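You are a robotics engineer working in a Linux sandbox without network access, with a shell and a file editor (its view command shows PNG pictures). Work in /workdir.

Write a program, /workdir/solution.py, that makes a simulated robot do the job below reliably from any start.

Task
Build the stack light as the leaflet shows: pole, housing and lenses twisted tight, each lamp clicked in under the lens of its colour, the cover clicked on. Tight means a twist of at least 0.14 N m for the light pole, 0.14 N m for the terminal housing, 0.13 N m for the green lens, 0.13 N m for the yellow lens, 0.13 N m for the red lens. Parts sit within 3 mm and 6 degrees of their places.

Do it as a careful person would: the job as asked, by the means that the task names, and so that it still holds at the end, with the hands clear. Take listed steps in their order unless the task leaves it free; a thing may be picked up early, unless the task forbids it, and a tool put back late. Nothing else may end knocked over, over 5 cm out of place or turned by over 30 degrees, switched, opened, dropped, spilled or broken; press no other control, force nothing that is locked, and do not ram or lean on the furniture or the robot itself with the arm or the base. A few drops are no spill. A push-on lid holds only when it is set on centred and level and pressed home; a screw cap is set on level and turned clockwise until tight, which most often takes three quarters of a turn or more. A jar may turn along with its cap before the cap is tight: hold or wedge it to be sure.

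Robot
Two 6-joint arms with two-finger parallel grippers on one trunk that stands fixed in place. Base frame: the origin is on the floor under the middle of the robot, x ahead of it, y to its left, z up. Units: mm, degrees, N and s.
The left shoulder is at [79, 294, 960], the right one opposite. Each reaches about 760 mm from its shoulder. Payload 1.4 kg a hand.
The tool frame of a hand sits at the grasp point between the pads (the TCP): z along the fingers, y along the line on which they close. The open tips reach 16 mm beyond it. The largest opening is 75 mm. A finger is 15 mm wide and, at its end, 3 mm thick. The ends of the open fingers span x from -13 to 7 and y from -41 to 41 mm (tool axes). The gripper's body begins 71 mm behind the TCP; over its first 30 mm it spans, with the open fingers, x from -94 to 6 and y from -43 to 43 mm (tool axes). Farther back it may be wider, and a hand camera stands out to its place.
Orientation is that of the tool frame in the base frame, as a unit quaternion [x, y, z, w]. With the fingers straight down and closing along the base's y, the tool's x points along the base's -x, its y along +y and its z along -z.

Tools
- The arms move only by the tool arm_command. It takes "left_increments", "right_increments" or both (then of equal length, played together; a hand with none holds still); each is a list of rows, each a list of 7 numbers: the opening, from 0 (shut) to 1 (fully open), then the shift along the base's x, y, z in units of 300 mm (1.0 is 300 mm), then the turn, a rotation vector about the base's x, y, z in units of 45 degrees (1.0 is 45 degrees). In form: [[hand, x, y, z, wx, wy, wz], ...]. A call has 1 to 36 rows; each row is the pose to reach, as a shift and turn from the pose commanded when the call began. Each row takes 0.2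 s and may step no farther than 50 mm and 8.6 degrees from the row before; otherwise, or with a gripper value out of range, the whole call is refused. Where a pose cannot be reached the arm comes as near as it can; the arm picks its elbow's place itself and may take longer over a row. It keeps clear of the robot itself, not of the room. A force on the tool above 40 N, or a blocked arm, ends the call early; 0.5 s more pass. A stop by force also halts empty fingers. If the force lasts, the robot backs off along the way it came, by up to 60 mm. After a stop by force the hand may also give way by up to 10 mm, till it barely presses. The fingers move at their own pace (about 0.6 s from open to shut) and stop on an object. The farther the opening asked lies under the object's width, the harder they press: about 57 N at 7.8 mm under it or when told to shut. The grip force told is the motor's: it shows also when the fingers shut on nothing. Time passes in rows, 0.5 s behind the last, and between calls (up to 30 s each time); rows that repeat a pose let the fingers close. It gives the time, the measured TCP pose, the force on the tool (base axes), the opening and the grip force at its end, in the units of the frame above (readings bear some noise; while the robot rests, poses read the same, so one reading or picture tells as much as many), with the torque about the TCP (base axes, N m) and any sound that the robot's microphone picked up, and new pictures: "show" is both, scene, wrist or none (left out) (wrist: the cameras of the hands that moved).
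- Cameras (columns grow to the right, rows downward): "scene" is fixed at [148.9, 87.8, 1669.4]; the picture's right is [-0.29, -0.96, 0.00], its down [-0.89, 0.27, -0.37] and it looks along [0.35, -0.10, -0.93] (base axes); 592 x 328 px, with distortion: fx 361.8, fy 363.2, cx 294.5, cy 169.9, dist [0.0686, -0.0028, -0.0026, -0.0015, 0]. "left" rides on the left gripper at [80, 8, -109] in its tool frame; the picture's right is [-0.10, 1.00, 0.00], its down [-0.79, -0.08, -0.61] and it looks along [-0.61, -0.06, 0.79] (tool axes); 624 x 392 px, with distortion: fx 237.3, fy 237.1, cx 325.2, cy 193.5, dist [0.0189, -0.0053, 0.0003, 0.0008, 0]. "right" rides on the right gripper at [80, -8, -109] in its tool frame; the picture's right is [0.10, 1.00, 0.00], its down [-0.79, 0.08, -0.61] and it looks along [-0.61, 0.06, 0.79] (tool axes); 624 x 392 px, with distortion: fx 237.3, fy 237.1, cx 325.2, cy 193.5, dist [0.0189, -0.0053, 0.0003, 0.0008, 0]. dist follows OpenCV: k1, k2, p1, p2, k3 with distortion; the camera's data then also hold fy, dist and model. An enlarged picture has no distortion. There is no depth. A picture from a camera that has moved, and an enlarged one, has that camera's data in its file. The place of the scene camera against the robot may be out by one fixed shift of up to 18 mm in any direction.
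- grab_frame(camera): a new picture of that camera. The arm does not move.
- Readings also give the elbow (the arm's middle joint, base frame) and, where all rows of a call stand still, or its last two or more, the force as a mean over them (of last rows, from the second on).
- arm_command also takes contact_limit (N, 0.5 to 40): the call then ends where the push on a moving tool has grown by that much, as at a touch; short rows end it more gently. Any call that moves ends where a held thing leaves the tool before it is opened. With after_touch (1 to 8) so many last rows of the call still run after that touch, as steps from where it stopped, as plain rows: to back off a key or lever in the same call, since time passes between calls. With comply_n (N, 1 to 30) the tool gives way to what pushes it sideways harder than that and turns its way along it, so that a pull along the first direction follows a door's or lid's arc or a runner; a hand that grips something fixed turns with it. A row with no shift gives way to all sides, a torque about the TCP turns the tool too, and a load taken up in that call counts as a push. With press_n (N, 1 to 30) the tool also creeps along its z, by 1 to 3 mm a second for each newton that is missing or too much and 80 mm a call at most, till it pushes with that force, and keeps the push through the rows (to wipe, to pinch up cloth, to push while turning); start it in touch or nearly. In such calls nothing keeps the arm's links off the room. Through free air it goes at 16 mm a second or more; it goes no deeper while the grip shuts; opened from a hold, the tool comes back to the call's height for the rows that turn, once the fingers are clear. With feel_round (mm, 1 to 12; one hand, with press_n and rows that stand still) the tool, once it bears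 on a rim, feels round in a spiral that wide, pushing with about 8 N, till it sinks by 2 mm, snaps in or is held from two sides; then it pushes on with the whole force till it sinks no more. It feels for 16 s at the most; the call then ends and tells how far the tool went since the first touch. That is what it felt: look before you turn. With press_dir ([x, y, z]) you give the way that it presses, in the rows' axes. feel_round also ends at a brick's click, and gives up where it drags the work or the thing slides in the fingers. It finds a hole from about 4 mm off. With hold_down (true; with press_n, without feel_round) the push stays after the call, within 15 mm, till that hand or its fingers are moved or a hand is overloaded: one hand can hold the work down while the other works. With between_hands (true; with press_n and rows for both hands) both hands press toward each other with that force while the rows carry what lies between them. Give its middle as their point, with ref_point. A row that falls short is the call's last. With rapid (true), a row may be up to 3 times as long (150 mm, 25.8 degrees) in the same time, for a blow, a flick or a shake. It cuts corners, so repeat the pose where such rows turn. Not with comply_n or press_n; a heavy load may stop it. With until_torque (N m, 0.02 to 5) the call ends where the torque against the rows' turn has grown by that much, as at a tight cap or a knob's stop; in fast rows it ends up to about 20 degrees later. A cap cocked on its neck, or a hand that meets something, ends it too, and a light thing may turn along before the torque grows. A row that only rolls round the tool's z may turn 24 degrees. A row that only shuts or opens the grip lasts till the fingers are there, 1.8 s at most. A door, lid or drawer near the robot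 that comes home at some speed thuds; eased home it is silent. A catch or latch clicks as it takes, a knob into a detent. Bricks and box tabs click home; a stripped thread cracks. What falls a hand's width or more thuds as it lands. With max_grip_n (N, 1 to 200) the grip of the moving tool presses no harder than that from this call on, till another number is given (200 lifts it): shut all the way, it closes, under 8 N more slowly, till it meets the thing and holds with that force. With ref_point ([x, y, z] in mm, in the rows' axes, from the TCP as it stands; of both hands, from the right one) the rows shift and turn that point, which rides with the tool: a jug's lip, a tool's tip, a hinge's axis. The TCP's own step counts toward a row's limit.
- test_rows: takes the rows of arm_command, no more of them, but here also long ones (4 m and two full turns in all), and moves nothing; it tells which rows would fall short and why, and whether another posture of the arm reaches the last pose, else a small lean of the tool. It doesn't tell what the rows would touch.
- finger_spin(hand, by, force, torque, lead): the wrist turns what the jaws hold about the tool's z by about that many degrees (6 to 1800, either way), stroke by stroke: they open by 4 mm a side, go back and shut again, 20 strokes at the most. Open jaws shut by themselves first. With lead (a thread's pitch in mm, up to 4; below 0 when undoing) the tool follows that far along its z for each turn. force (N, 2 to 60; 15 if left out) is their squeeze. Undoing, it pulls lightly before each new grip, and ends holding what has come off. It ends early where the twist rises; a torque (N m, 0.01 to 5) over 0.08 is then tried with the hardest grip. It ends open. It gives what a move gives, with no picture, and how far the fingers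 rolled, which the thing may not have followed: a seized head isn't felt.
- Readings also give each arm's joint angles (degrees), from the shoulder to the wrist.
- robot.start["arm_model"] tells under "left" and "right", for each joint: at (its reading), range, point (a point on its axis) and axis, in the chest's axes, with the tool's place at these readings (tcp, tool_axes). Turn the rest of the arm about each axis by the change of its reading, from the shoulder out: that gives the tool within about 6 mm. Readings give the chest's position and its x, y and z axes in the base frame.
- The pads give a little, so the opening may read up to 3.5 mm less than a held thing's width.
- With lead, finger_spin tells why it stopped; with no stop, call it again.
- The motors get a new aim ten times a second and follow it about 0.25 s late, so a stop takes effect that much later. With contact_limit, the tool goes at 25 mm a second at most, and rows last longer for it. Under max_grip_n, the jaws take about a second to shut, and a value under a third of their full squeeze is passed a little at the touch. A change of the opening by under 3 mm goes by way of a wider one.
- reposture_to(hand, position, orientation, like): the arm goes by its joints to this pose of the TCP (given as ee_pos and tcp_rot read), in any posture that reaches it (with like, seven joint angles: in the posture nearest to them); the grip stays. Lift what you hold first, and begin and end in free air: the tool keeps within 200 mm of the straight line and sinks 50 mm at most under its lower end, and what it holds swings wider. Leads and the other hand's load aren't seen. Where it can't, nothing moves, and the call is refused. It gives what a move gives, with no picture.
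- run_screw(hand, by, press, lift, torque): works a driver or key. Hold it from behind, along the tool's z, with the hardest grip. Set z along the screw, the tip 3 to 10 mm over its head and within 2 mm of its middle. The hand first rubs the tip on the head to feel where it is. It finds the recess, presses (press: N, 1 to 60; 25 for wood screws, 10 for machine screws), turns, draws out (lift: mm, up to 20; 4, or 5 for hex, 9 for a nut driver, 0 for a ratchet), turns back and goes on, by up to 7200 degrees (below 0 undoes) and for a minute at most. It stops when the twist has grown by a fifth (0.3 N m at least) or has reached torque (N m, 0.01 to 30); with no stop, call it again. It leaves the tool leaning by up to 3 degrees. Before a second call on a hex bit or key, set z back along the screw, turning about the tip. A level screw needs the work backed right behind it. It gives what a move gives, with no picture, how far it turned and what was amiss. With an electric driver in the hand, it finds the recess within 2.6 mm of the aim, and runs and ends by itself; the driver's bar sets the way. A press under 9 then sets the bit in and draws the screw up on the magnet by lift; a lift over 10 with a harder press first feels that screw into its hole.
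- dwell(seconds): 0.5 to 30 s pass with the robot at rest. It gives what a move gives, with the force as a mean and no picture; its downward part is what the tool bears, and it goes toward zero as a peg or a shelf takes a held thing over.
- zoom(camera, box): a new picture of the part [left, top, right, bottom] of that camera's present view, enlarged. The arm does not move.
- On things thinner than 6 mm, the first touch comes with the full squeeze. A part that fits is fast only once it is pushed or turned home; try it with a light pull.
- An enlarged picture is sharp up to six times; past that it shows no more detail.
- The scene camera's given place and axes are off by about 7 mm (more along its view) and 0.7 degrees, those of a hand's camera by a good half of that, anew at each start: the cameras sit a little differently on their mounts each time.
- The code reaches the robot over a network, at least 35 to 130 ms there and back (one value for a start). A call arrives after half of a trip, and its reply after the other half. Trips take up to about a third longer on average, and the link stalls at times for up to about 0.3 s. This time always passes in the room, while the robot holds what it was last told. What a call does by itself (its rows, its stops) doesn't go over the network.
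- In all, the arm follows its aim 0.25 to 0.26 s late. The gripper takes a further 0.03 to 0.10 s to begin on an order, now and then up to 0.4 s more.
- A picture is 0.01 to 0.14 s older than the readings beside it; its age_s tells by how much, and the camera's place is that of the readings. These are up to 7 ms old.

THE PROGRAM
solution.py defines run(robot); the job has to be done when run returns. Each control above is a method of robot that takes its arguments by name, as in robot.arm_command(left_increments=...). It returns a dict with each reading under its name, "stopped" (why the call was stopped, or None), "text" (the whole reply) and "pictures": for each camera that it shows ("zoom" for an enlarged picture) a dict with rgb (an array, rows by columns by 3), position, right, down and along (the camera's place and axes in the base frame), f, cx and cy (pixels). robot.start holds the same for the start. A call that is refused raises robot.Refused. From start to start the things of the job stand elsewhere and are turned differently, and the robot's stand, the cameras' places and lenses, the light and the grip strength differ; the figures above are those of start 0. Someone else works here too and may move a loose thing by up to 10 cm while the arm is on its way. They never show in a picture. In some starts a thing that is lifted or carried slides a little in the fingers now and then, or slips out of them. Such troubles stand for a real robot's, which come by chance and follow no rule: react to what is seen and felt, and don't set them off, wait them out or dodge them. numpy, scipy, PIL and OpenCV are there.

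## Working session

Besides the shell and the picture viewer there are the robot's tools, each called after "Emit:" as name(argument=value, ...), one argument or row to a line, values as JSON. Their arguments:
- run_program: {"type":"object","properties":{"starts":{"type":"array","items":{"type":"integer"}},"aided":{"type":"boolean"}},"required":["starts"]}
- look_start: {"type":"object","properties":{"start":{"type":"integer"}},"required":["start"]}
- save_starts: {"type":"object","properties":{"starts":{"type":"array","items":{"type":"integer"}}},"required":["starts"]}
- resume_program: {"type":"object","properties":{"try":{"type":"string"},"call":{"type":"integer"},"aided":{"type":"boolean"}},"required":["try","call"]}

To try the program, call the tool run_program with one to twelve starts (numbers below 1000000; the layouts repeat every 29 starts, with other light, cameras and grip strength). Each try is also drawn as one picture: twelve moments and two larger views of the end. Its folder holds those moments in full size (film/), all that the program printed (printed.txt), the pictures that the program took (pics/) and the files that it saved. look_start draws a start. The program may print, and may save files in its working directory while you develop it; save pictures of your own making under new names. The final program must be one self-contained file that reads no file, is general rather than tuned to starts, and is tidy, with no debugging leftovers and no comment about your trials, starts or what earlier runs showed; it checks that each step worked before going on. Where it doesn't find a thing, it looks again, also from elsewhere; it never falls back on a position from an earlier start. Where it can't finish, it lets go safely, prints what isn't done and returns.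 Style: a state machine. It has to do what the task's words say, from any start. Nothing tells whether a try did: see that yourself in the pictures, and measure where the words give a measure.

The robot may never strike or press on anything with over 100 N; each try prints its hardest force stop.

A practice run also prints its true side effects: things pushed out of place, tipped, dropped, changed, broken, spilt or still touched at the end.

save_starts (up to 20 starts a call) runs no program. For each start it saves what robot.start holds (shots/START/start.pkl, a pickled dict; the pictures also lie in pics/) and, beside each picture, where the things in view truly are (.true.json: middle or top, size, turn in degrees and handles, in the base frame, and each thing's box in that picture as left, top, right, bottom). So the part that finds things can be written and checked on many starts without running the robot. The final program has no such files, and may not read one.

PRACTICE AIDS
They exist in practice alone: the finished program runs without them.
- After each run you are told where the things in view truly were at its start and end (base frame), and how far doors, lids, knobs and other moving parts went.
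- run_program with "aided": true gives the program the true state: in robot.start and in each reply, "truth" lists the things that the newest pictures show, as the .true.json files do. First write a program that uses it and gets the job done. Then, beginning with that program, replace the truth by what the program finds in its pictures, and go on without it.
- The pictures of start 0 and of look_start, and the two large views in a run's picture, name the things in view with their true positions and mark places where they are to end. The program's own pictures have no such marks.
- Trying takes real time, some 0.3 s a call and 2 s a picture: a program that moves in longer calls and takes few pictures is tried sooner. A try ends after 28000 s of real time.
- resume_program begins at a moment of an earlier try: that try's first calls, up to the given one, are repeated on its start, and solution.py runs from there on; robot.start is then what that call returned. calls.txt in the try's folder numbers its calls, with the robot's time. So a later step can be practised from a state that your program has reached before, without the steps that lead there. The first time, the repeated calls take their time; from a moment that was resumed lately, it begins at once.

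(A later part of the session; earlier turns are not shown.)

```bash
cd /workdir && cat src/e_rig.py
```

```text
Sighting = namedtuple("Sighting", "score shot part pixel radius middle axis")


def best_claim(sightings, tolerance):
    """The strongest set of sightings of one part that agree within tolerance degrees, and its strength."""
    middles = np.array([each.middle for each in sightings])
    eyes = np.array([each.shot.arm.camera()[:3, 3] for each in sightings])
    best = [], 0
    for first in sightings:
        angles = np.degrees(np.linalg.norm(unit(first.middle - eyes) - unit(middles - eyes), axis=1)) / tolerance
        votes = sorted(((each.score * (1 - angle ** 2 / 2), each) for each, angle in zip(sightings, angles)
                        if each.part is first.part and each.axis is first.axis and angle < 1),
                       key=lambda vote: -vote[0])
        strength = sum(weight * 0.85 ** k for k, (weight, _) in enumerate(votes))
        if strength > best[1] and len({each.shot for _, each in votes}) > 1:
            best = [each for _, each in votes], strength
    return best


class Shot:
    """A picture from a hand's camera, with the arms as they stood when it was taken."""

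    def __init__(self, arm, picture):
        self.arm, self.other = copy.copy(arm), copy.copy(arm.rig.other(arm))
        self.view, self.sighted = View.of(picture, arm.gains), {}

    def scene(self, layout=None):
        """Both grippers and the parts of a layout, in the camera's frame."""
        back = inverse(self.arm.camera())
        return Scene([self.solid(part, *place) for part, place in (layout or {}).items()],
                     [apply(back @ arm.tool(), hull) for arm in (self.arm, self.other) for hull in hand_hulls(arm.opening)])

    def solid(self, part, base, axis):
        """A part at this place, in the camera's frame."""
        back = inverse(self.arm.camera())
        return part.profile, apply(back, base), back[:3, :3] @ axis

    def pixels(self, points):
        local = apply(inverse(self.arm.camera()), points)
        return self.view.pixels(np.maximum(local, [-np.inf, -np.inf, 1]))

    def ground(self, pixels, height):
        """Where the rays of pixels come down to a height over the table, and their depth there."""
        camera = self.arm.camera()
        rays = self.view.rays(pixels) @ camera[:3, :3].T
        depth = (TABLE_Z + height - camera[2, 3]) / np.minimum(rays[..., 2], -1e-3)
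        return camera[:3, 3] + rays * depth[..., None], depth

    def materials(self):
        materials = self.view.materials()
        materials[self.scene().mask(self.view) | ~self.view.contains(lattice((0, 0), self.view.size), 1)] = HIDDEN
        return materials

    def vacant(self, part, layout):
        """Whether the picture shows bare table where the part should be in sight."""
        pixels = np.argwhere(grown(Scene([self.solid(part, *layout[part])], []).mask(self.view), -3))[:, ::-1]
        rays = self.view.rays(pixels)
        if not self.view.contains(self.pixels(part.middle(*layout[part]))):
            return False
        clear = self.scene(layout).cast(rays)[0] >= hit_solid(*self.solid(part, *layout[part]), rays)[0]
        seen = self.materials[pixels[clear, 1], pixels[clear, 0]]
        return (seen == TABLE).sum() > 15 + 0.5 * (seen != HIDDEN).sum()

    def likeness(self, part, base, axis, reach):
        """How much the picture looks like the part standing free near this place, and the shift in pixels to there."""
        solid = self.solid(part, base, axis)
        rim = self.view.pixels(contours(*solid, 4)[0])
        if not self.view.contains(rim, -30).all():
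            return 0, np.zeros(2)
        low, high = (rim.min(0) - 7).astype(int), (rim.max(0) + 8).astype(int)
        drawn = Scene([solid], []).cast(self.view.rays(lattice(low, high)))[1]
        seen = sample(self.materials, lattice(low - reach, high + reach), cv2.INTER_NEAREST)

        def share(zone, materials):
            hits = cv2.matchTemplate(np.float32(np.isin(seen, materials)), np.float32(zone), cv2.TM_CCORR)
            return np.clip(hits / max(zone.sum(), 1), 0, 1)

        inside = drawn != TABLE
        main = [material for material in (BLACK, STEEL, *TINTS.values()) if (drawn == material).sum() > 0.15 * inside.sum()]
        body = np.isin(drawn, main)
        score = (share(grown(inside, 6) & ~grown(inside, 2), [TABLE]) ** 0.7 * share(body & ~grown(body, -3), main)
                 * (1 - share(grown(inside, 3) & ~grown(inside, 1), main + list(TINTS.values()))) ** 2)
        for material in main:
            score *= share(drawn == material, [material])
        return score.max(), np.array(np.unravel_index(score.argmax(), score.shape)[::-1]) - reach

    def blobs(self, part):
        """The pixels and radii of the patches that have about the part's colour and size."""
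        shades = [part.profile[1, 2] if part.radius > 10 else part.profile[-1, 2]] + [BLACK] * int(part.radius > 20)
        thickness = inset(grown(grown(np.isin(self.materials, shades), 1), -1))
        rows, columns = np.nonzero((thickness > 1) & (thickness == cv2.dilate(thickness, np.ones((9, 9)))))
        peaks, thickness, found = np.c_[columns, rows], thickness[rows, columns], []
        radii = part.radius * self.view.focal / self.ground(peaks, part.height / 2)[1]
        for k in np.argsort(-thickness):
            if (0.3 < thickness[k] / radii[k] < 1.6 and radii[k] > part.radius * self.view.focal / 800
                    and all(apart(peaks[k], other) > 0.7 * radii[k] for other, _ in found)):
                found.append((peaks[k], radii[k]))
        return found

    def sightings(self, part, axes):
        """Where the picture seems to show the part resting on the table with one of these axes."""
        found = []
        for (pixel, radius), axis in itertools.product(self.blobs(part), axes):
            for reach in (int(radius) + 4, 3):
                score, shift = self.likeness(part, *part.resting(self.ground(pixel, part.stature(axis))[0], axis), reach)
                pixel = pixel + shift
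                if score < 0.12:
                    break
            else:
                found = [each for each in found if each.axis is not axis or apart(each.pixel, pixel) > radius / 2]
                found.append(Sighting(score, self, part, pixel, radius, self.ground(pixel, part.stature(axis))[0], axis))
        return found


def trace(*args): pass


class Rig:
    """The robot together with all that is known of it and of the parts."""

    def __init__(self, robot):
        self.robot, self.belief, self.parts = robot, Belief(), kit()
        self.arms = [Arm(self, hand) for hand in SIDE]

    def call(self, control, **arguments):
        reply = getattr(self.robot, control)(**arguments)
        if "left_ee_pos" in reply:
            for arm in self.arms:
                arm.read(reply)
        return reply

    def other(self, arm):
        return self.arms[arm is self.arms[0]]

    def nearest(self, point):
        """Both arms, first the one nearer to a point."""
        return sorted(self.arms, key=lambda arm: apart(arm.chain.base, point))

    def held(self, arm):
        return next((part for part in self.parts if part.found and part.holder is arm), None)

    def frame(self, holder):
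        """The frame in which a holder keeps its part."""
        if holder is None:
            return np.eye(4)
        if isinstance(holder, Arm):
            return holder.tool()
        base, axis = self.place(holder)
        return pose(rot(np.degrees([-axis[1], axis[0], 0])), base)

    def place(self, part):
        """The middle of a part's underside, and its axis."""
        frame, state = self.frame(part.holder), self.belief[part]
        return apply(frame, state[:3]), frame[:3, :3] @ unit(state[3:])

    def middle(self, part):
        return part.middle(*self.place(part))

    def seat(self, part):
        """The place that a part has when it is home on the light."""
        base, axis = self.place(part.under)
        return base + axis * (part.under.height - part.overlap), axis

    def gap(self, part):
        """How far a part is above its seat, and how far beside it."""
        seat, axis = self.seat(part)
        offset = self.place(part)[0] - seat
        return offset @ axis, np.linalg.norm(np.cross(offset, axis))

    def layout(self):
        """The places of the parts that are neither missing nor in a hand."""
        return {part: self.place(part) for part in self.parts if part.found and not isinstance(part.holder, Arm)}

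    def put(self, part, holder, base, axis, spread, lean):
        """Believe the part to be here, within spread mm along the holder's axes and lean degrees."""
        back = inverse(self.frame(holder))
        part.found, part.holder = True, holder
        self.belief.reset(part, np.r_[apply(back, base), back[:3, :3] @ axis], np.zeros(6))
        self.doubt(part, spread, lean)

    def doubt(self, part, spread, lean=0.0, slide=0.0):
        """Allow that the part has shifted, leant, or slid along its own axis."""
        self.belief.loosen(part, np.r_[spread, np.radians([lean] * 3)])
        self.belief.loosen(part, np.r_[self.belief[part][3:] * slide, 0, 0, 0][None])

    def rest(self, part, spot, axis, spread):
        """Believe the part to rest on the table within spread mm of a spot; if it lies, it may be turned a little."""
        self.put(part, None, *part.resting(spot, axis), [spread, spread, 0.05], 0.05)
        swivel = 0.2 * np.cross(UP, axis)
        self.belief.loosen(part, np.r_[-swivel * part.height / 2, swivel][None])

    def take(self, part, arm):
        """Believe the part to be in a hand, whose jaws have centred and squared it."""
        tool = arm.tool()
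        jaws, middle, axis = tool[:3, 1], self.middle(part), self.place(part)[1]
        axis = np.sign(axis @ jaws) * jaws if abs(axis @ jaws) > 0.5 else unit(axis - jaws * (axis @ jaws))
        middle -= jaws * (jaws @ (middle - tool[:3, 3]))
        self.put(part, arm, middle - axis * part.height / 2, axis, [0.4, 0.25, 0.4], 0.5)

    def lose(self, part):
        """Note that the part is gone from where it last was."""
        self.rest(part, self.middle(part), UP, 0)
        part.found = part.fast = False

    def shoot(self, arm, points=None):
        """A new picture from a hand's camera, enlarged around some points if they are given."""
        if points is not None:
            whole = self.robot.start["pictures"][arm.hand]
            size = np.array(whole["rgb"].shape[1::-1])
            local = apply(inverse(arm.camera()), points)
            pixels = local[:, :2] / np.maximum(local[:, 2:], 1) * whole["f"] + [whole["cx"], whole["cy"]]
            half = size * max(((np.ptp(pixels, axis=0) + 16) / size).max(), 1 / 6) / 2
            if half[0] < 0.4 * size[0]:
                middle = np.clip((pixels.min(0) + pixels.max(0)) / 2, half, size - half)
                corners = [int(round(v)) for v in np.r_[middle - half, middle + half]]
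                return Shot(arm, self.call("zoom", camera=arm.hand, box=corners)["pictures"]["zoom"])
        return Shot(arm, self.call("grab_frame", camera=arm.hand)["pictures"][arm.hand])

    def balance(self, shots):
        """Find the gains that give the table one colour in both cameras, and apply them to these shots."""
        spots = box(range(350, 651, 20), range(-200, 201, 20), [TABLE_Z])
        for arm in self.arms:
            own, colours = [shot for shot in shots if shot.arm.hand == arm.hand], []
            for shot in own:
                pixels = shot.pixels(spots)
                free = shot.view.contains(pixels) & (shot.scene().cast(shot.view.rays(pixels))[1] == TABLE)
                colours += list(sample(shot.view.rgb, pixels[None])[0][free])
            colour = np.median(colours, axis=0)
            for _ in range(3):
                off = np.linalg.norm((tones(colours) - tones(colour)) * [0.3, 1, 1], axis=1)
                colour = np.mean(np.array(colours)[off <= np.median(off)], axis=0)
            arm.gains = COLOURS[TABLE] / colour
            for shot in own:
                shot.view = View(shot.view.rgb * arm.gains, shot.view.focal, shot.view.centre)

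    def locate(self, shots, axes, tolerance):
        """Find missing parts where several shots agree within tolerance degrees, learn from that and return them."""
        missing, accepted = [part for part in self.parts if not part.found], []
        for part, shot in itertools.product(missing, shots):
            if part not in shot.sighted:
                scene = shot.scene(self.layout())
                shot.sighted[part] = [each for each in shot.sightings(part, axes)
                                      if scene.cast(shot.view.rays(each.pixel))[1] == TABLE]
        while sightings := [each for part in missing if not part.found for shot in shots for each in shot.sighted[part]]:
            claim, strength = best_claim(sightings, tolerance)
            if strength < 0.6:
                break
            trace('claim', claim, strength, sightings, tolerance)
            self.rest(claim[0].part, claim[0].middle, claim[0].axis, 40)
            accepted += claim
            for used, part in itertools.product(claim, missing):
                used.shot.sighted[part] = [each for each in used.shot.sighted[part]
                                           if apart(each.pixel, used.pixel) > 1.2 * used.radius]
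        if accepted:
            self.belief.learn(lambda: np.ravel([each.shot.pixels(self.middle(each.part)) - each.pixel
                                                for each in accepted]) / 2)
            for shot in shots:
                shot.arm.unsettle(0.0)
                self.observe(shot)
                shot.arm.unsettle(0.0)
        return [part for part in missing if part.found]

    def identify(self, shot, part):
        """Tell from an enlarged picture how a part rests; it is missing if it matches in no way."""
        before, middle, trials = self.belief.saved(), self.middle(part), []
        for axis in RESTS:
            self.belief.restore(before)
            self.rest(part, middle, axis, 6)
            trials.append((self.observe(shot).get(part, 0), self.belief.saved()))
        score, best = max(trials, key=lambda trial: trial[0])
        self.belief.restore(best)
        trace('identify', np.array([trial[0] for trial in trials]), self.belief[part], self.observe(shot).get(part))
        if score < Fit.MATCH:
            self.lose(part)

    def observe(self, shot):
        """Fit the known parts to a picture and learn from it; returns how well each part in sight matched (0 to 1)."""
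        parts, scene = [part for part in self.parts if part.found], shot.scene()
        for arm in self.arms:
            arm.unsettle(0.99)

        def state():
            back = inverse(shot.arm.camera())
            return np.ravel([(apply(back, base), back[:3, :3] @ axis) for base, axis in map(self.place, parts)])

        def outline(view):
            scene.solids = [(part.profile, *at) for part, at in zip(parts, state().reshape(-1, 2, 3))]
            found = {}
            for k, solid in enumerate(scene.solids):
                edges = scene.edges(view, solid)
                if len(edges) >= 10:
                    slopes, lever, axis = edges.slopes(), edges.points - solid[1], solid[2]
                    found[k] = edges, np.c_[slopes, np.cross(np.cross(lever, slopes), axis)]
            return found

        scores = Fit(self.belief, state, outline).run(shot.view)
        trace('observe', shot, outline, parts, scores)
        return {parts[k]: score for k, score in scores.items()}

    def track(self, shot, part):
        """Observe a picture, and take the part to have slid or been pushed if it then matches clearly better."""
        before = self.belief.saved()
        scores = self.observe(shot)
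        if scores.get(part, 1) < 0.8:
            plain = self.belief.saved()
            self.belief.restore(before)
            if part.holder is None:
                self.doubt(part, [12, 12, 0])
            else:
                self.doubt(part, [2, 0.3, 2], 3, 10)
            others = self.observe(shot)
            if others.get(part, 0) > max(scores[part] + 0.12, Fit.MATCH):
                trace('JUMP', part.name, scores[part], others[part], (self.belief.mean - before[0])[self.belief.slots[part]])
                return others
            self.belief.restore(plain)
        return scores

    def observe_fingers(self, shot):
        """Learn where the camera sits on the hand from the outline of the open fingers."""
        arm = shot.arm

        def outline(view):
            points, tangents = [], []
            for side in (-1, 1):
                corners = apply(inverse(arm.mount()), (FINGER_OUTLINE + [0, arm.opening / 2, 0]) * [1, side, 1])
                for a, b in zip(corners, corners[1:]):
                    count = 2 + int(np.linalg.norm(view.pixels(b) - view.pixels(a)) / 2.5)
                    points += list(np.linspace(a, b, 2 * count + 1)[1::2])
                    tangents += [side * (b - a)] * count
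            edges = Edges(view, np.array(points), np.array(tangents))
            return {0: (edges, -np.c_[edges.slopes(), np.radians(np.cross(edges.points, edges.slopes()))])}

        return Fit(self.belief, lambda: self.belief[arm.hand, "mount"].copy(), outline).run(shot.view).get(0, 0)
```

```bash
cd /workdir && cat src/f_space.py src/g_plan.py
```

```text
# ---------------------------------------------------------------- planning


class Space:
    """Where the table is bare, and how high the things stand that are no part of the kit."""
    CELL, LOW, HIGH = 5, np.array([-300, -900]), np.array([1000, 900])
    LEVELS = (0, 20, 40, 70, 110, 160, 220, 280)

    def __init__(self, rig, shots):
        self.cells = lattice(self.LOW, self.HIGH, self.CELL)
        heights = self.carve(shots, rig.layout())
        self.margins = inset(heights == 0) * self.CELL
        table = self.hull(self.margins > 10)
        reach = np.min([apart(self.cells, arm.chain.base) for arm in rig.arms], axis=0)
        before_table = self.hull(table | (reach < 420)) & ~table
        self.heights = np.minimum(heights, np.where(before_table, 40, np.maximum(40, 1.5 * (reach - 270))))
        self.distances = [np.maximum(inset(self.heights <= height) - 0.5, 0) * self.CELL for height in self.LEVELS[:-1]]

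    def carve(self, shots, layout):
        """For each cell, the lowest level through which the table was seen."""
        pictures = []
        for shot in shots:
            picture = np.where(shot.materials == HIDDEN, HIDDEN, OTHER).astype(np.uint8)
            picture[grown(shot.scene(layout).mask(shot.view), 2) & ~grown(picture == HIDDEN, 3)] = BLACK
            picture[grown(grown(shot.materials == TABLE, -2), 2)] = TABLE
            pictures.append(picture)
        heights = np.full(self.cells.shape[:2], self.LEVELS[-1])
        for height in self.LEVELS[-2::-1]:
            points = np.insert(self.cells, 2, TABLE_Z + height, axis=2)
            seen = np.array([sample(picture, shot.pixels(points), cv2.INTER_NEAREST) for shot, picture in zip(shots, pictures)])
            free = (seen == TABLE).sum(0) + 0.5 * (seen == BLACK).sum(0) > (seen == OTHER).sum(0)
            free |= (seen == TABLE).any(0) & (height > 0)
            for part, (base, _) in layout.items():
                free |= apart(self.cells, base) < part.radius + 8
            heights[grown(grown(grown(free, -2), 3), -1)] = height
        return heights

    @staticmethod
    def hull(mask):
        mask = mask.astype(np.uint8)
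        return cv2.fillConvexPoly(mask, cv2.convexHull(cv2.findNonZero(mask)), 1) > 0

    def read(self, grid, points):
        index = np.clip(np.round((points[..., :2] - self.LOW) / self.CELL).astype(int), 0, np.array(grid.shape[::-1]) - 1)
        return grid[index[..., 1], index[..., 0]]

    def distance(self, points):
        """How far points are from the nearest foreign thing."""
        return np.min([np.hypot(self.read(grid, points), np.maximum(points[..., 2] - TABLE_Z - top, 0))
                       for grid, top in zip(self.distances, self.LEVELS[1:])], axis=0)

    def spots(self, radius):
        """Places with this much bare table around them."""
        return np.insert(self.cells[::3, ::3][self.margins[::3, ::3] > radius], 2, TABLE_Z, axis=1).astype(float)


# Balls (x, y, z, radius) that fill a finger and the rest of a hand in tool axes, and the links at the rest angles.
FINGER_BALLS = np.array([(4, 1, 13, 3), (-5, 1, 13, 3)] + [(x, 2, 2, 3.5) for x in (5, -5, -15)]
                        + [(x, 3, -12, 4) for x in (5, -10, -26)] + [(x, 6, -28, 7) for x in (2, -18, -38)]
                        + [(x, 11, -50, 12) for x in (-2, -22, -42, -62)])
HAND_BALLS = np.array([(x, y, -76, 17) for x in (-84, -58, -32, -5) for y in (-46, -16, 16, 46)]
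                      + [(-47, 0, z, 33) for z in (-110, -140)]
                      + [(-90, 0, -100, 16), (81, 0, -120, 21), (50, 0, -123, 10), (20, 0, -123, 10)])
LINK_BALLS = {2: [(x, 0, 1284, 42) for x in (130, 180, 230, 280)], 3: [(325, 0, 1284, 48), (399, 0, 1345, 45)],
              4: [(399, 0, 1284, 38)]}
SHELF_EDGE, SHELF_TOP = 180, 865
MAST, MAST_RADIUS = (-45, 0), 55
CRUISE_Z = 1060  # clears all that stands on the table, the finished light included
STEEP = (48, 54, 59, -31, -36, -42)  # tilts of the tool that lie a quarter turn from one another
TILTS = (25, 33, 16, 41, 8, 0, -8, -16) + STEEP
ENDWISE = ("top to the right", "top to the left")

Grasp = namedtuple("Grasp", "arm yaw tilt slant width postures")
Transfer = namedtuple("Transfer", "part pick drop place")
Stroke = namedtuple("Stroke", "arm tilt first last postures")


def grip_pose(part, place, yaw, tilt):
    """The tool pose that holds a part: an upright one at its grip height, a fallen one just beyond its middle."""
    (base, axis), sine = place, np.sin(np.radians(tilt))
    axes = attitude(yaw + lies(axis) * wrap(4 * (heading(axis) - yaw)) / 4, tilt)
    if axis[2] > 0.5:
        tip = base + UP * part.grip_height + level(yaw) * min(part.height / 14, 3.5) * sine - axes[:, 0] * min(tilt / 8, 4)
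    else:
        tip = np.maximum(part.middle(base, axis) + 5 * axes[:, 2], [-np.inf, -np.inf, TABLE_Z + 2.5 + 7 * abs(sine)])
    return pose(axes, tip - 15 * axes[:, 2])


def slant(axis, yaw, tilt):
    """How a grasp holds a part: by its ends, or so that the part is upright when the tool has the tilt returned."""
    if abs(axis @ level(yaw + 90)) > 0.5:
        return ENDWISE[int(axis @ level(yaw + 90) > 0)]
    return wrap(tilt + 90 * round(heading([axis[2], axis @ level(yaw)]) / 90))


def rests(grasp):
    """The axes, as near upright as may be, with which a part can be set down from a grasp."""
    if grasp.slant in TILTS:
        return [UP]
    if grasp.slant in ENDWISE or wrap(grasp.slant + 90) in TILTS or wrap(grasp.slant - 90) in TILTS:
        return LYING
    return [-UP]


def polar_pose(arm, bearing, reach, z, yaw, tilt):
    """A tool pose relative to an arm's base; the yaw counts from the bearing."""
    return pose(attitude(bearing + yaw, tilt), arm.chain.base + level(bearing) * reach + UP * z)


def without(layout, *parts):
    return {part: place for part, place in layout.items() if part not in parts}


def cylinder_distance(points, base, axis, radius, height):
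    along = (points - base) @ axis
    across = np.sqrt(np.maximum(np.square(points - base).sum(-1) - along ** 2, 0))
    return np.hypot(np.maximum(across - radius, 0), np.maximum(abs(along - height / 2) - height / 2, 0))


class Planner:
    """Chooses the building site, grasps, places to set things down, lookouts and the ways between them.

    The more attempts a part takes, the more it leaves to chance, so as not to make a failed choice over and over.
    """

    def __init__(self, rig, space):
        self.rig, self.space, self.site = rig, space, None
        self.attempts, self.dice = 0, np.random.default_rng(0)

    def daring(self):
        return min(max(self.attempts - 2, 0), 6) / 2

    def chance(self, size=None):
        return self.daring() * self.dice.random(size)

    def balls(self, arm, postures, opening, load=None):
        """The centres of the balls that fill an arm and its load in each of some postures, and their radii."""
        frames, fingers = arm.stand() @ arm.chain.frames(np.array(postures)), FINGER_BALLS + [0, opening / 2, 0, 0]
        hand = [HAND_BALLS, fingers, fingers * [1, -1, 1, 1]]
        if load:
            base, axis = self.rig.belief[load].reshape(2, 3)
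            hand.append(np.r_[base + axis * load.height / 2, np.hypot(load.radius, load.height / 2)])
        groups = [(frames[5] @ arm.chain.tool, np.vstack(hand))]
        groups += [(frames[link], np.add(balls, [0, arm.chain.base[1], 0, 0])) for link, balls in LINK_BALLS.items()]
        centres = [balls[:, :3] @ frame[:, :3, :3].swapaxes(1, 2) + frame[:, None, :3, 3] for frame, balls in groups]
        return np.concatenate(centres, axis=1), np.concatenate([balls[:, 3] for _, balls in groups])

    def distance(self, points, layout, tips):
        """How far points are from the table, the robot's trunk and all things; fingertips may come closer."""
        gaps = [points[..., 2] - TABLE_Z + 10 * tips, self.space.distance(points) + 4 * self.daring() * tips,
                apart(points, MAST) - MAST_RADIUS,
                np.hypot(np.maximum(points[..., 0] - SHELF_EDGE, 0), np.maximum(points[..., 2] - SHELF_TOP, 0))]
        gaps += [cylinder_distance(points, arm.chain.base + UP * SHELF_TOP, UP, 75, 145) for arm in self.rig.arms]
        gaps += [cylinder_distance(points, *place, part.radius, part.height) for part, place in layout.items()]
        return np.min(gaps, axis=0)

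    def clearance(self, arm, postures, layout, opening=FULL_OPENING, load=None, partner=None):
        """The free room around an arm in each of some postures; partner gives postures of the other arm."""
        centres, radii = self.balls(arm, postures, opening, load)
        gaps = self.distance(centres, layout, radii < 5)
        if partner is not None:
            others, sizes = self.balls(self.rig.other(arm), partner, FULL_OPENING)
            for each in others:
                gaps = np.minimum(gaps, (np.linalg.norm(centres[:, :, None] - each, axis=3) - sizes).min(2) - 25)
        return (gaps - radii).min(1)

    def route(self, arm, goal):
        """The postures through which an arm gets safely to a goal posture; None if there is no way."""
        start, layout, partner = arm.posture(), self.rig.layout(), [self.rig.other(arm).posture()]
        ends = np.array([arm.tool(posture)[:3, 3] for posture in (start, goal)])
        bearings, reaches = [arm.bearing(end) for end in ends], np.clip(apart(ends, arm.chain.base), 300, 460)
        up, over, down = (arm.solve(polar_pose(arm, np.dot(bearings, mix), reaches @ mix, CRUISE_Z, 0, 38))
                          for mix in ([1, 0], [0.5, 0.5], [0, 1]))
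        rise, sink = (arm.solve(shifted(arm.tool(posture), UP * 110)) for posture in (start, goal))
        best, best_slack = None, -np.inf
        for vias in ([], [sink], [rise], [rise, sink], [over], [up], [down], [up, sink], [rise, down], [up, down],
                     [rise, up, down], [up, down, sink], [rise, up, down, sink]):
            way = [start] + [via for via in vias if via is not None] + [goal]
            postures = np.vstack([np.linspace(a, b, 2 + int(abs(a - b).max() / 2.5)) for a, b in zip(way, way[1:])])
            room = self.clearance(arm, postures, layout, max(arm.opening, arm.grip), self.rig.held(arm), partner)
            track = arm.chain.forward(postures)[:, :3, 3]
            wanted = np.min([room[k] - 3 + 0.2 * np.linalg.norm(track - track[k], axis=1) for k in (0, -1)], axis=0)
            slack = (room - np.clip(wanted, min(room[0], 3) - 3, 25)).min()
            if slack >= 0:
                return way[1:]
            if slack > best_slack and room.min() > min(room[0] - 3, 2):
                best, best_slack = way[1:], slack
        return best

    def grasp(self, arm, part, place, layout, wanted=None):
        """How an arm can come down on the part at a place, or set it there with a wanted slant; None if it cannot."""
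        bearing, axis = arm.bearing(place[0]), place[1]
        turns = wrap(heading(axis) - bearing + np.arange(0, 360, 90)) if lies(axis) else range(-96, 97, 12)
        options = sorted((abs(tilt - 26) / 8 + abs(turn) / 25 + self.chance(), tilt, bearing + turn)
                         for tilt in TILTS for turn in turns if wanted in (None, slant(axis, bearing + turn, tilt)))
        best, best_merit = None, -np.inf
        for cost, tilt, yaw in options:
            if 11 - cost <= best_merit:
                break
            tool, postures = grip_pose(part, place, yaw, tilt), []
            for lift in (0, HOVER / 2, HOVER):
                postures.append(arm.solve(shifted(tool, UP * lift), 2))
                if postures[-1] is None:
                    break
            else:
                endwise = slant(axis, yaw, tilt) in ENDWISE
                width = part.height if endwise else part.width
                room = self.clearance(arm, postures, without(layout, part), opening_for(width)).min()
                merit = min(room, 11) - cost - 6 * endwise
                if room > 3 and merit > best_merit:
                    best, best_merit = Grasp(arm, yaw, tilt, slant(axis, yaw, tilt), width, postures), merit
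        return best

    def grasps(self, part, layout, wanted=None):
        found = [self.grasp(arm, part, layout[part], layout, wanted) for arm in self.rig.arms]
        return sorted(filter(None, found), key=lambda grasp: (grasp.slant in ENDWISE, abs(grasp.tilt - 26)))

    def righting(self, part, layout):
        """The grasps in which a fallen part can be turned a quarter turn toward upright."""
        slants = STEEP if lies(layout[part][1]) else [wrap(tilt + 180) for tilt in STEEP]
        return [grasp for wanted in slants for grasp in self.grasps(part, layout, wanted)]

    def stroke(self, part, base, layout):
        """The widest clockwise turn that a hand can give a part of the light in one grip."""
        opening = opening_for(part.width)
        for tilt, arm in itertools.product((0, 8, 16, 24), self.rig.nearest(base)):
            bearing, postures = arm.bearing(base), {}
            for way in (1, -1):
                for turn in range(0, 106 * way, 15 * way):
                    posture = arm.solve(grip_pose(part, (base, UP), bearing + turn, tilt), 2.5)
                    if posture is None or self.clearance(arm, [posture], without(layout, part), opening)[0] < 6:
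                        break
                    postures[bearing + turn] = posture
            if len(postures) > 6:
                return Stroke(arm, tilt, max(postures), min(postures), list(postures.values()))
        return None

    def lookouts(self, arm, target, partner, rises, across=None):
        """Postures from which an arm's camera sees a point, first those at right angles to a heading."""
        layout, bearing = self.rig.layout(), arm.bearing(target)
        options = sorted((distance / 100 + abs(rise - rises[0]) / 25 + abs(turn) / 60 + self.chance()
                          + (0 if across is None else 4 * (level(bearing + turn) @ level(across)) ** 2),
                          distance, rise, bearing + turn)
                         for distance in (250, 300, 360, 440, 540) for rise in rises for turn in range(-75, 76, 15))
        for _, distance, rise, yaw in options:
            eye = target + distance * (np.sin(np.radians(rise)) * UP - np.cos(np.radians(rise)) * level(yaw))
            axes = attitude(yaw, 56 - rise)
            tool = pose(axes, eye - axes @ arm.mount()[:3, 3])
            posture = arm.solve(tool, 3)
            if (posture is not None and apart(tool[:3, 3], arm.chain.base) > 225
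                    and self.space.distance(np.linspace(eye, target, 20)[:-2]).min() > 10
                    and self.clearance(arm, [posture], layout, partner=partner)[0] > 22
                    and self.route(arm, posture)):
                yield posture

    def seat(self, part):
        return self.site + UP * part.storey

    def future(self, part, layout):
        """The layout as it will be when the part's turn comes."""
        earlier = self.rig.parts[:self.rig.parts.index(part)]
        return {**layout, **{each: (self.seat(each), UP) for each in earlier}}

    def loose(self):
        return [part for part in self.rig.parts if part.found and part.holder is None and not part.fast]

    def direct(self, part, layout):
        """A transfer that takes the part to its seat in one grip; None if there is none."""
        for arm in self.rig.nearest(self.site):
            pick = self.grasp(arm, part, layout[part], layout)
            if pick and (pick.slant in range(42) or not part.under):
                drop = self.grasp(arm, part, (self.seat(part), UP), layout, pick.slant)
                if drop:
                    return Transfer(part, pick, drop, None if part.under else (self.site, UP))
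        return None

    def cut_off(self, part, layout):
        """Whether the light, grown to this part's turn, would itself bar the way to it."""
        return not self.grasps(part, self.future(part, {part: layout[part]}))

    def in_the_way(self, layout):
        foot = self.rig.parts[0]
        return [part for part in self.loose() if part is not foot
                and apart(layout[part][0], self.site) < foot.radius + part.radius + 18]

    def workable(self):
        """What it costs to twist the lowest and the highest thread at the site; infinite if it can't be done."""
        threaded = [part for part in self.rig.parts if part.torque]
        strokes = [self.stroke(part, self.seat(part), {}) for part in (threaded[0], threaded[1], threaded[-1])]
        return sum(stroke.tilt / 5 + (210 + stroke.last - stroke.first) / 60 if stroke else np.inf for stroke in strokes)

    def choose_site(self):
        """Pick the place for the foot: near one arm, in sight of the other, with little to clear away."""
        foot, layout = self.rig.parts[0], self.rig.layout()
        spots = np.vstack([layout[foot][0], self.space.spots(foot.radius + 12)])
        near, far = np.sort([apart(spots, arm.chain.base) for arm in self.rig.arms], axis=0)
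        costs = (np.maximum(abs(near - 315) - 20, 0) / 25 + np.maximum(abs(far - 560) - 80, 0) / 60
                 + np.maximum(80 - self.space.read(self.space.margins, spots), 0) / 15)
        for part, (base, _) in without(layout, foot).items():
            costs += np.clip((110 + part.radius - apart(spots, base)) / 40, 0, 1.2)
        costs[0] -= 1
        best, best_cost, tried = None, np.inf, []
        for k in np.argsort(costs):
            if len(tried) < 30 and costs[k] < best_cost and all(apart(spots[k], other) > 25 for other in tried):
                self.site = spots[k]
                tried.append(self.site)
                cost = costs[k] + self.workable() + len(self.in_the_way(layout))
                if cost < best_cost:
                    cost += sum(self.cut_off(part, layout) for part in self.rig.parts[1:])
                if cost < best_cost:
                    best, best_cost = self.site, cost
        self.site = best

    def set_aside(self, part, layout, lanes=()):
        """A transfer of the part to a handier spot out of some grasps' lanes, or first of a part that hems it in."""
        picks = self.grasps(part, layout)
        if not picks:
            others = [each for each in self.loose() if each is not part]
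            for lane in self.grasps(part, without(layout, *others)) if len(lanes) < 3 else []:
                for other in others:
                    if self.clearance(lane.arm, lane.postures, {other: layout[other]}, opening_for(lane.width)).min() <= 3:
                        transfer = self.set_aside(other, layout, lanes + (lane,))
                        if transfer:
                            return transfer
            return None
        return self.rehome(part, self.righting(part, layout), layout, lanes) or self.rehome(part, picks, layout, lanes)

    def free_spots(self, part, layout, lanes):
        """Spots for the part that are out of some grasps' lanes, the handiest first."""
        spots = self.space.spots(part.radius + 18)
        crowd = {**self.future(self.rig.parts[1], {}), **without(layout, part)}
        gaps = np.min([cylinder_distance(spots + 10 * UP, *place, other.radius, other.height) for other, place in crowd.items()]
                      + [apart(spots, self.site) - (80 if part.under else 0)], axis=0) - part.radius
        reaches = np.array([apart(spots, arm.chain.base) for arm in self.rig.arms])
        costs = np.maximum(abs(reaches - 440) - 70, 0).sum(0) / 4 - np.minimum(gaps, 70) + 15 * self.chance(len(spots))
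        tried = [layout[part][0]]
        for spot in spots[gaps > 20][np.argsort(costs[gaps > 20])]:
            if apart(spot, tried).min() > 28 and all(
                    self.clearance(lane.arm, lane.postures, {part: (spot, UP)}).min()
                    >= min(self.clearance(lane.arm, lane.postures, {}).min(), 15) for lane in lanes):
                tried.append(spot)
                yield spot

    def rehome(self, part, picks, layout, lanes=()):
        """A transfer of the part, in one of some grasps, to a place on the table from which it can best go on."""
        fallback = None
        for spot in self.free_spots(part, layout, lanes) if picks else []:
            for pick, place in ((pick, part.resting(spot, axis)) for pick in picks for axis in rests(pick)):
                drop = self.grasp(pick.arm, part, place, layout, pick.slant)
                then = self.future(part, {**layout, part: place})
                if drop and (self.righting(part, then) or self.direct(part, then)):
                    return Transfer(part, pick, drop, place)
                if drop and not fallback and self.grasps(part, then):
                    fallback = Transfer(part, pick, drop, place)
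        return fallback

    def next_transfer(self, part):
        """The next thing to carry so that the part gets to its seat; None if no way is found."""
        layout = self.rig.layout()
        first = self.in_the_way(layout) if not part.under else []
        for other in first + [each for each in self.loose() if each is not part and self.cut_off(each, layout)]:
            transfer = self.set_aside(other, layout)
            if transfer:
                return transfer
        return self.direct(part, layout) or self.set_aside(part, layout)
```

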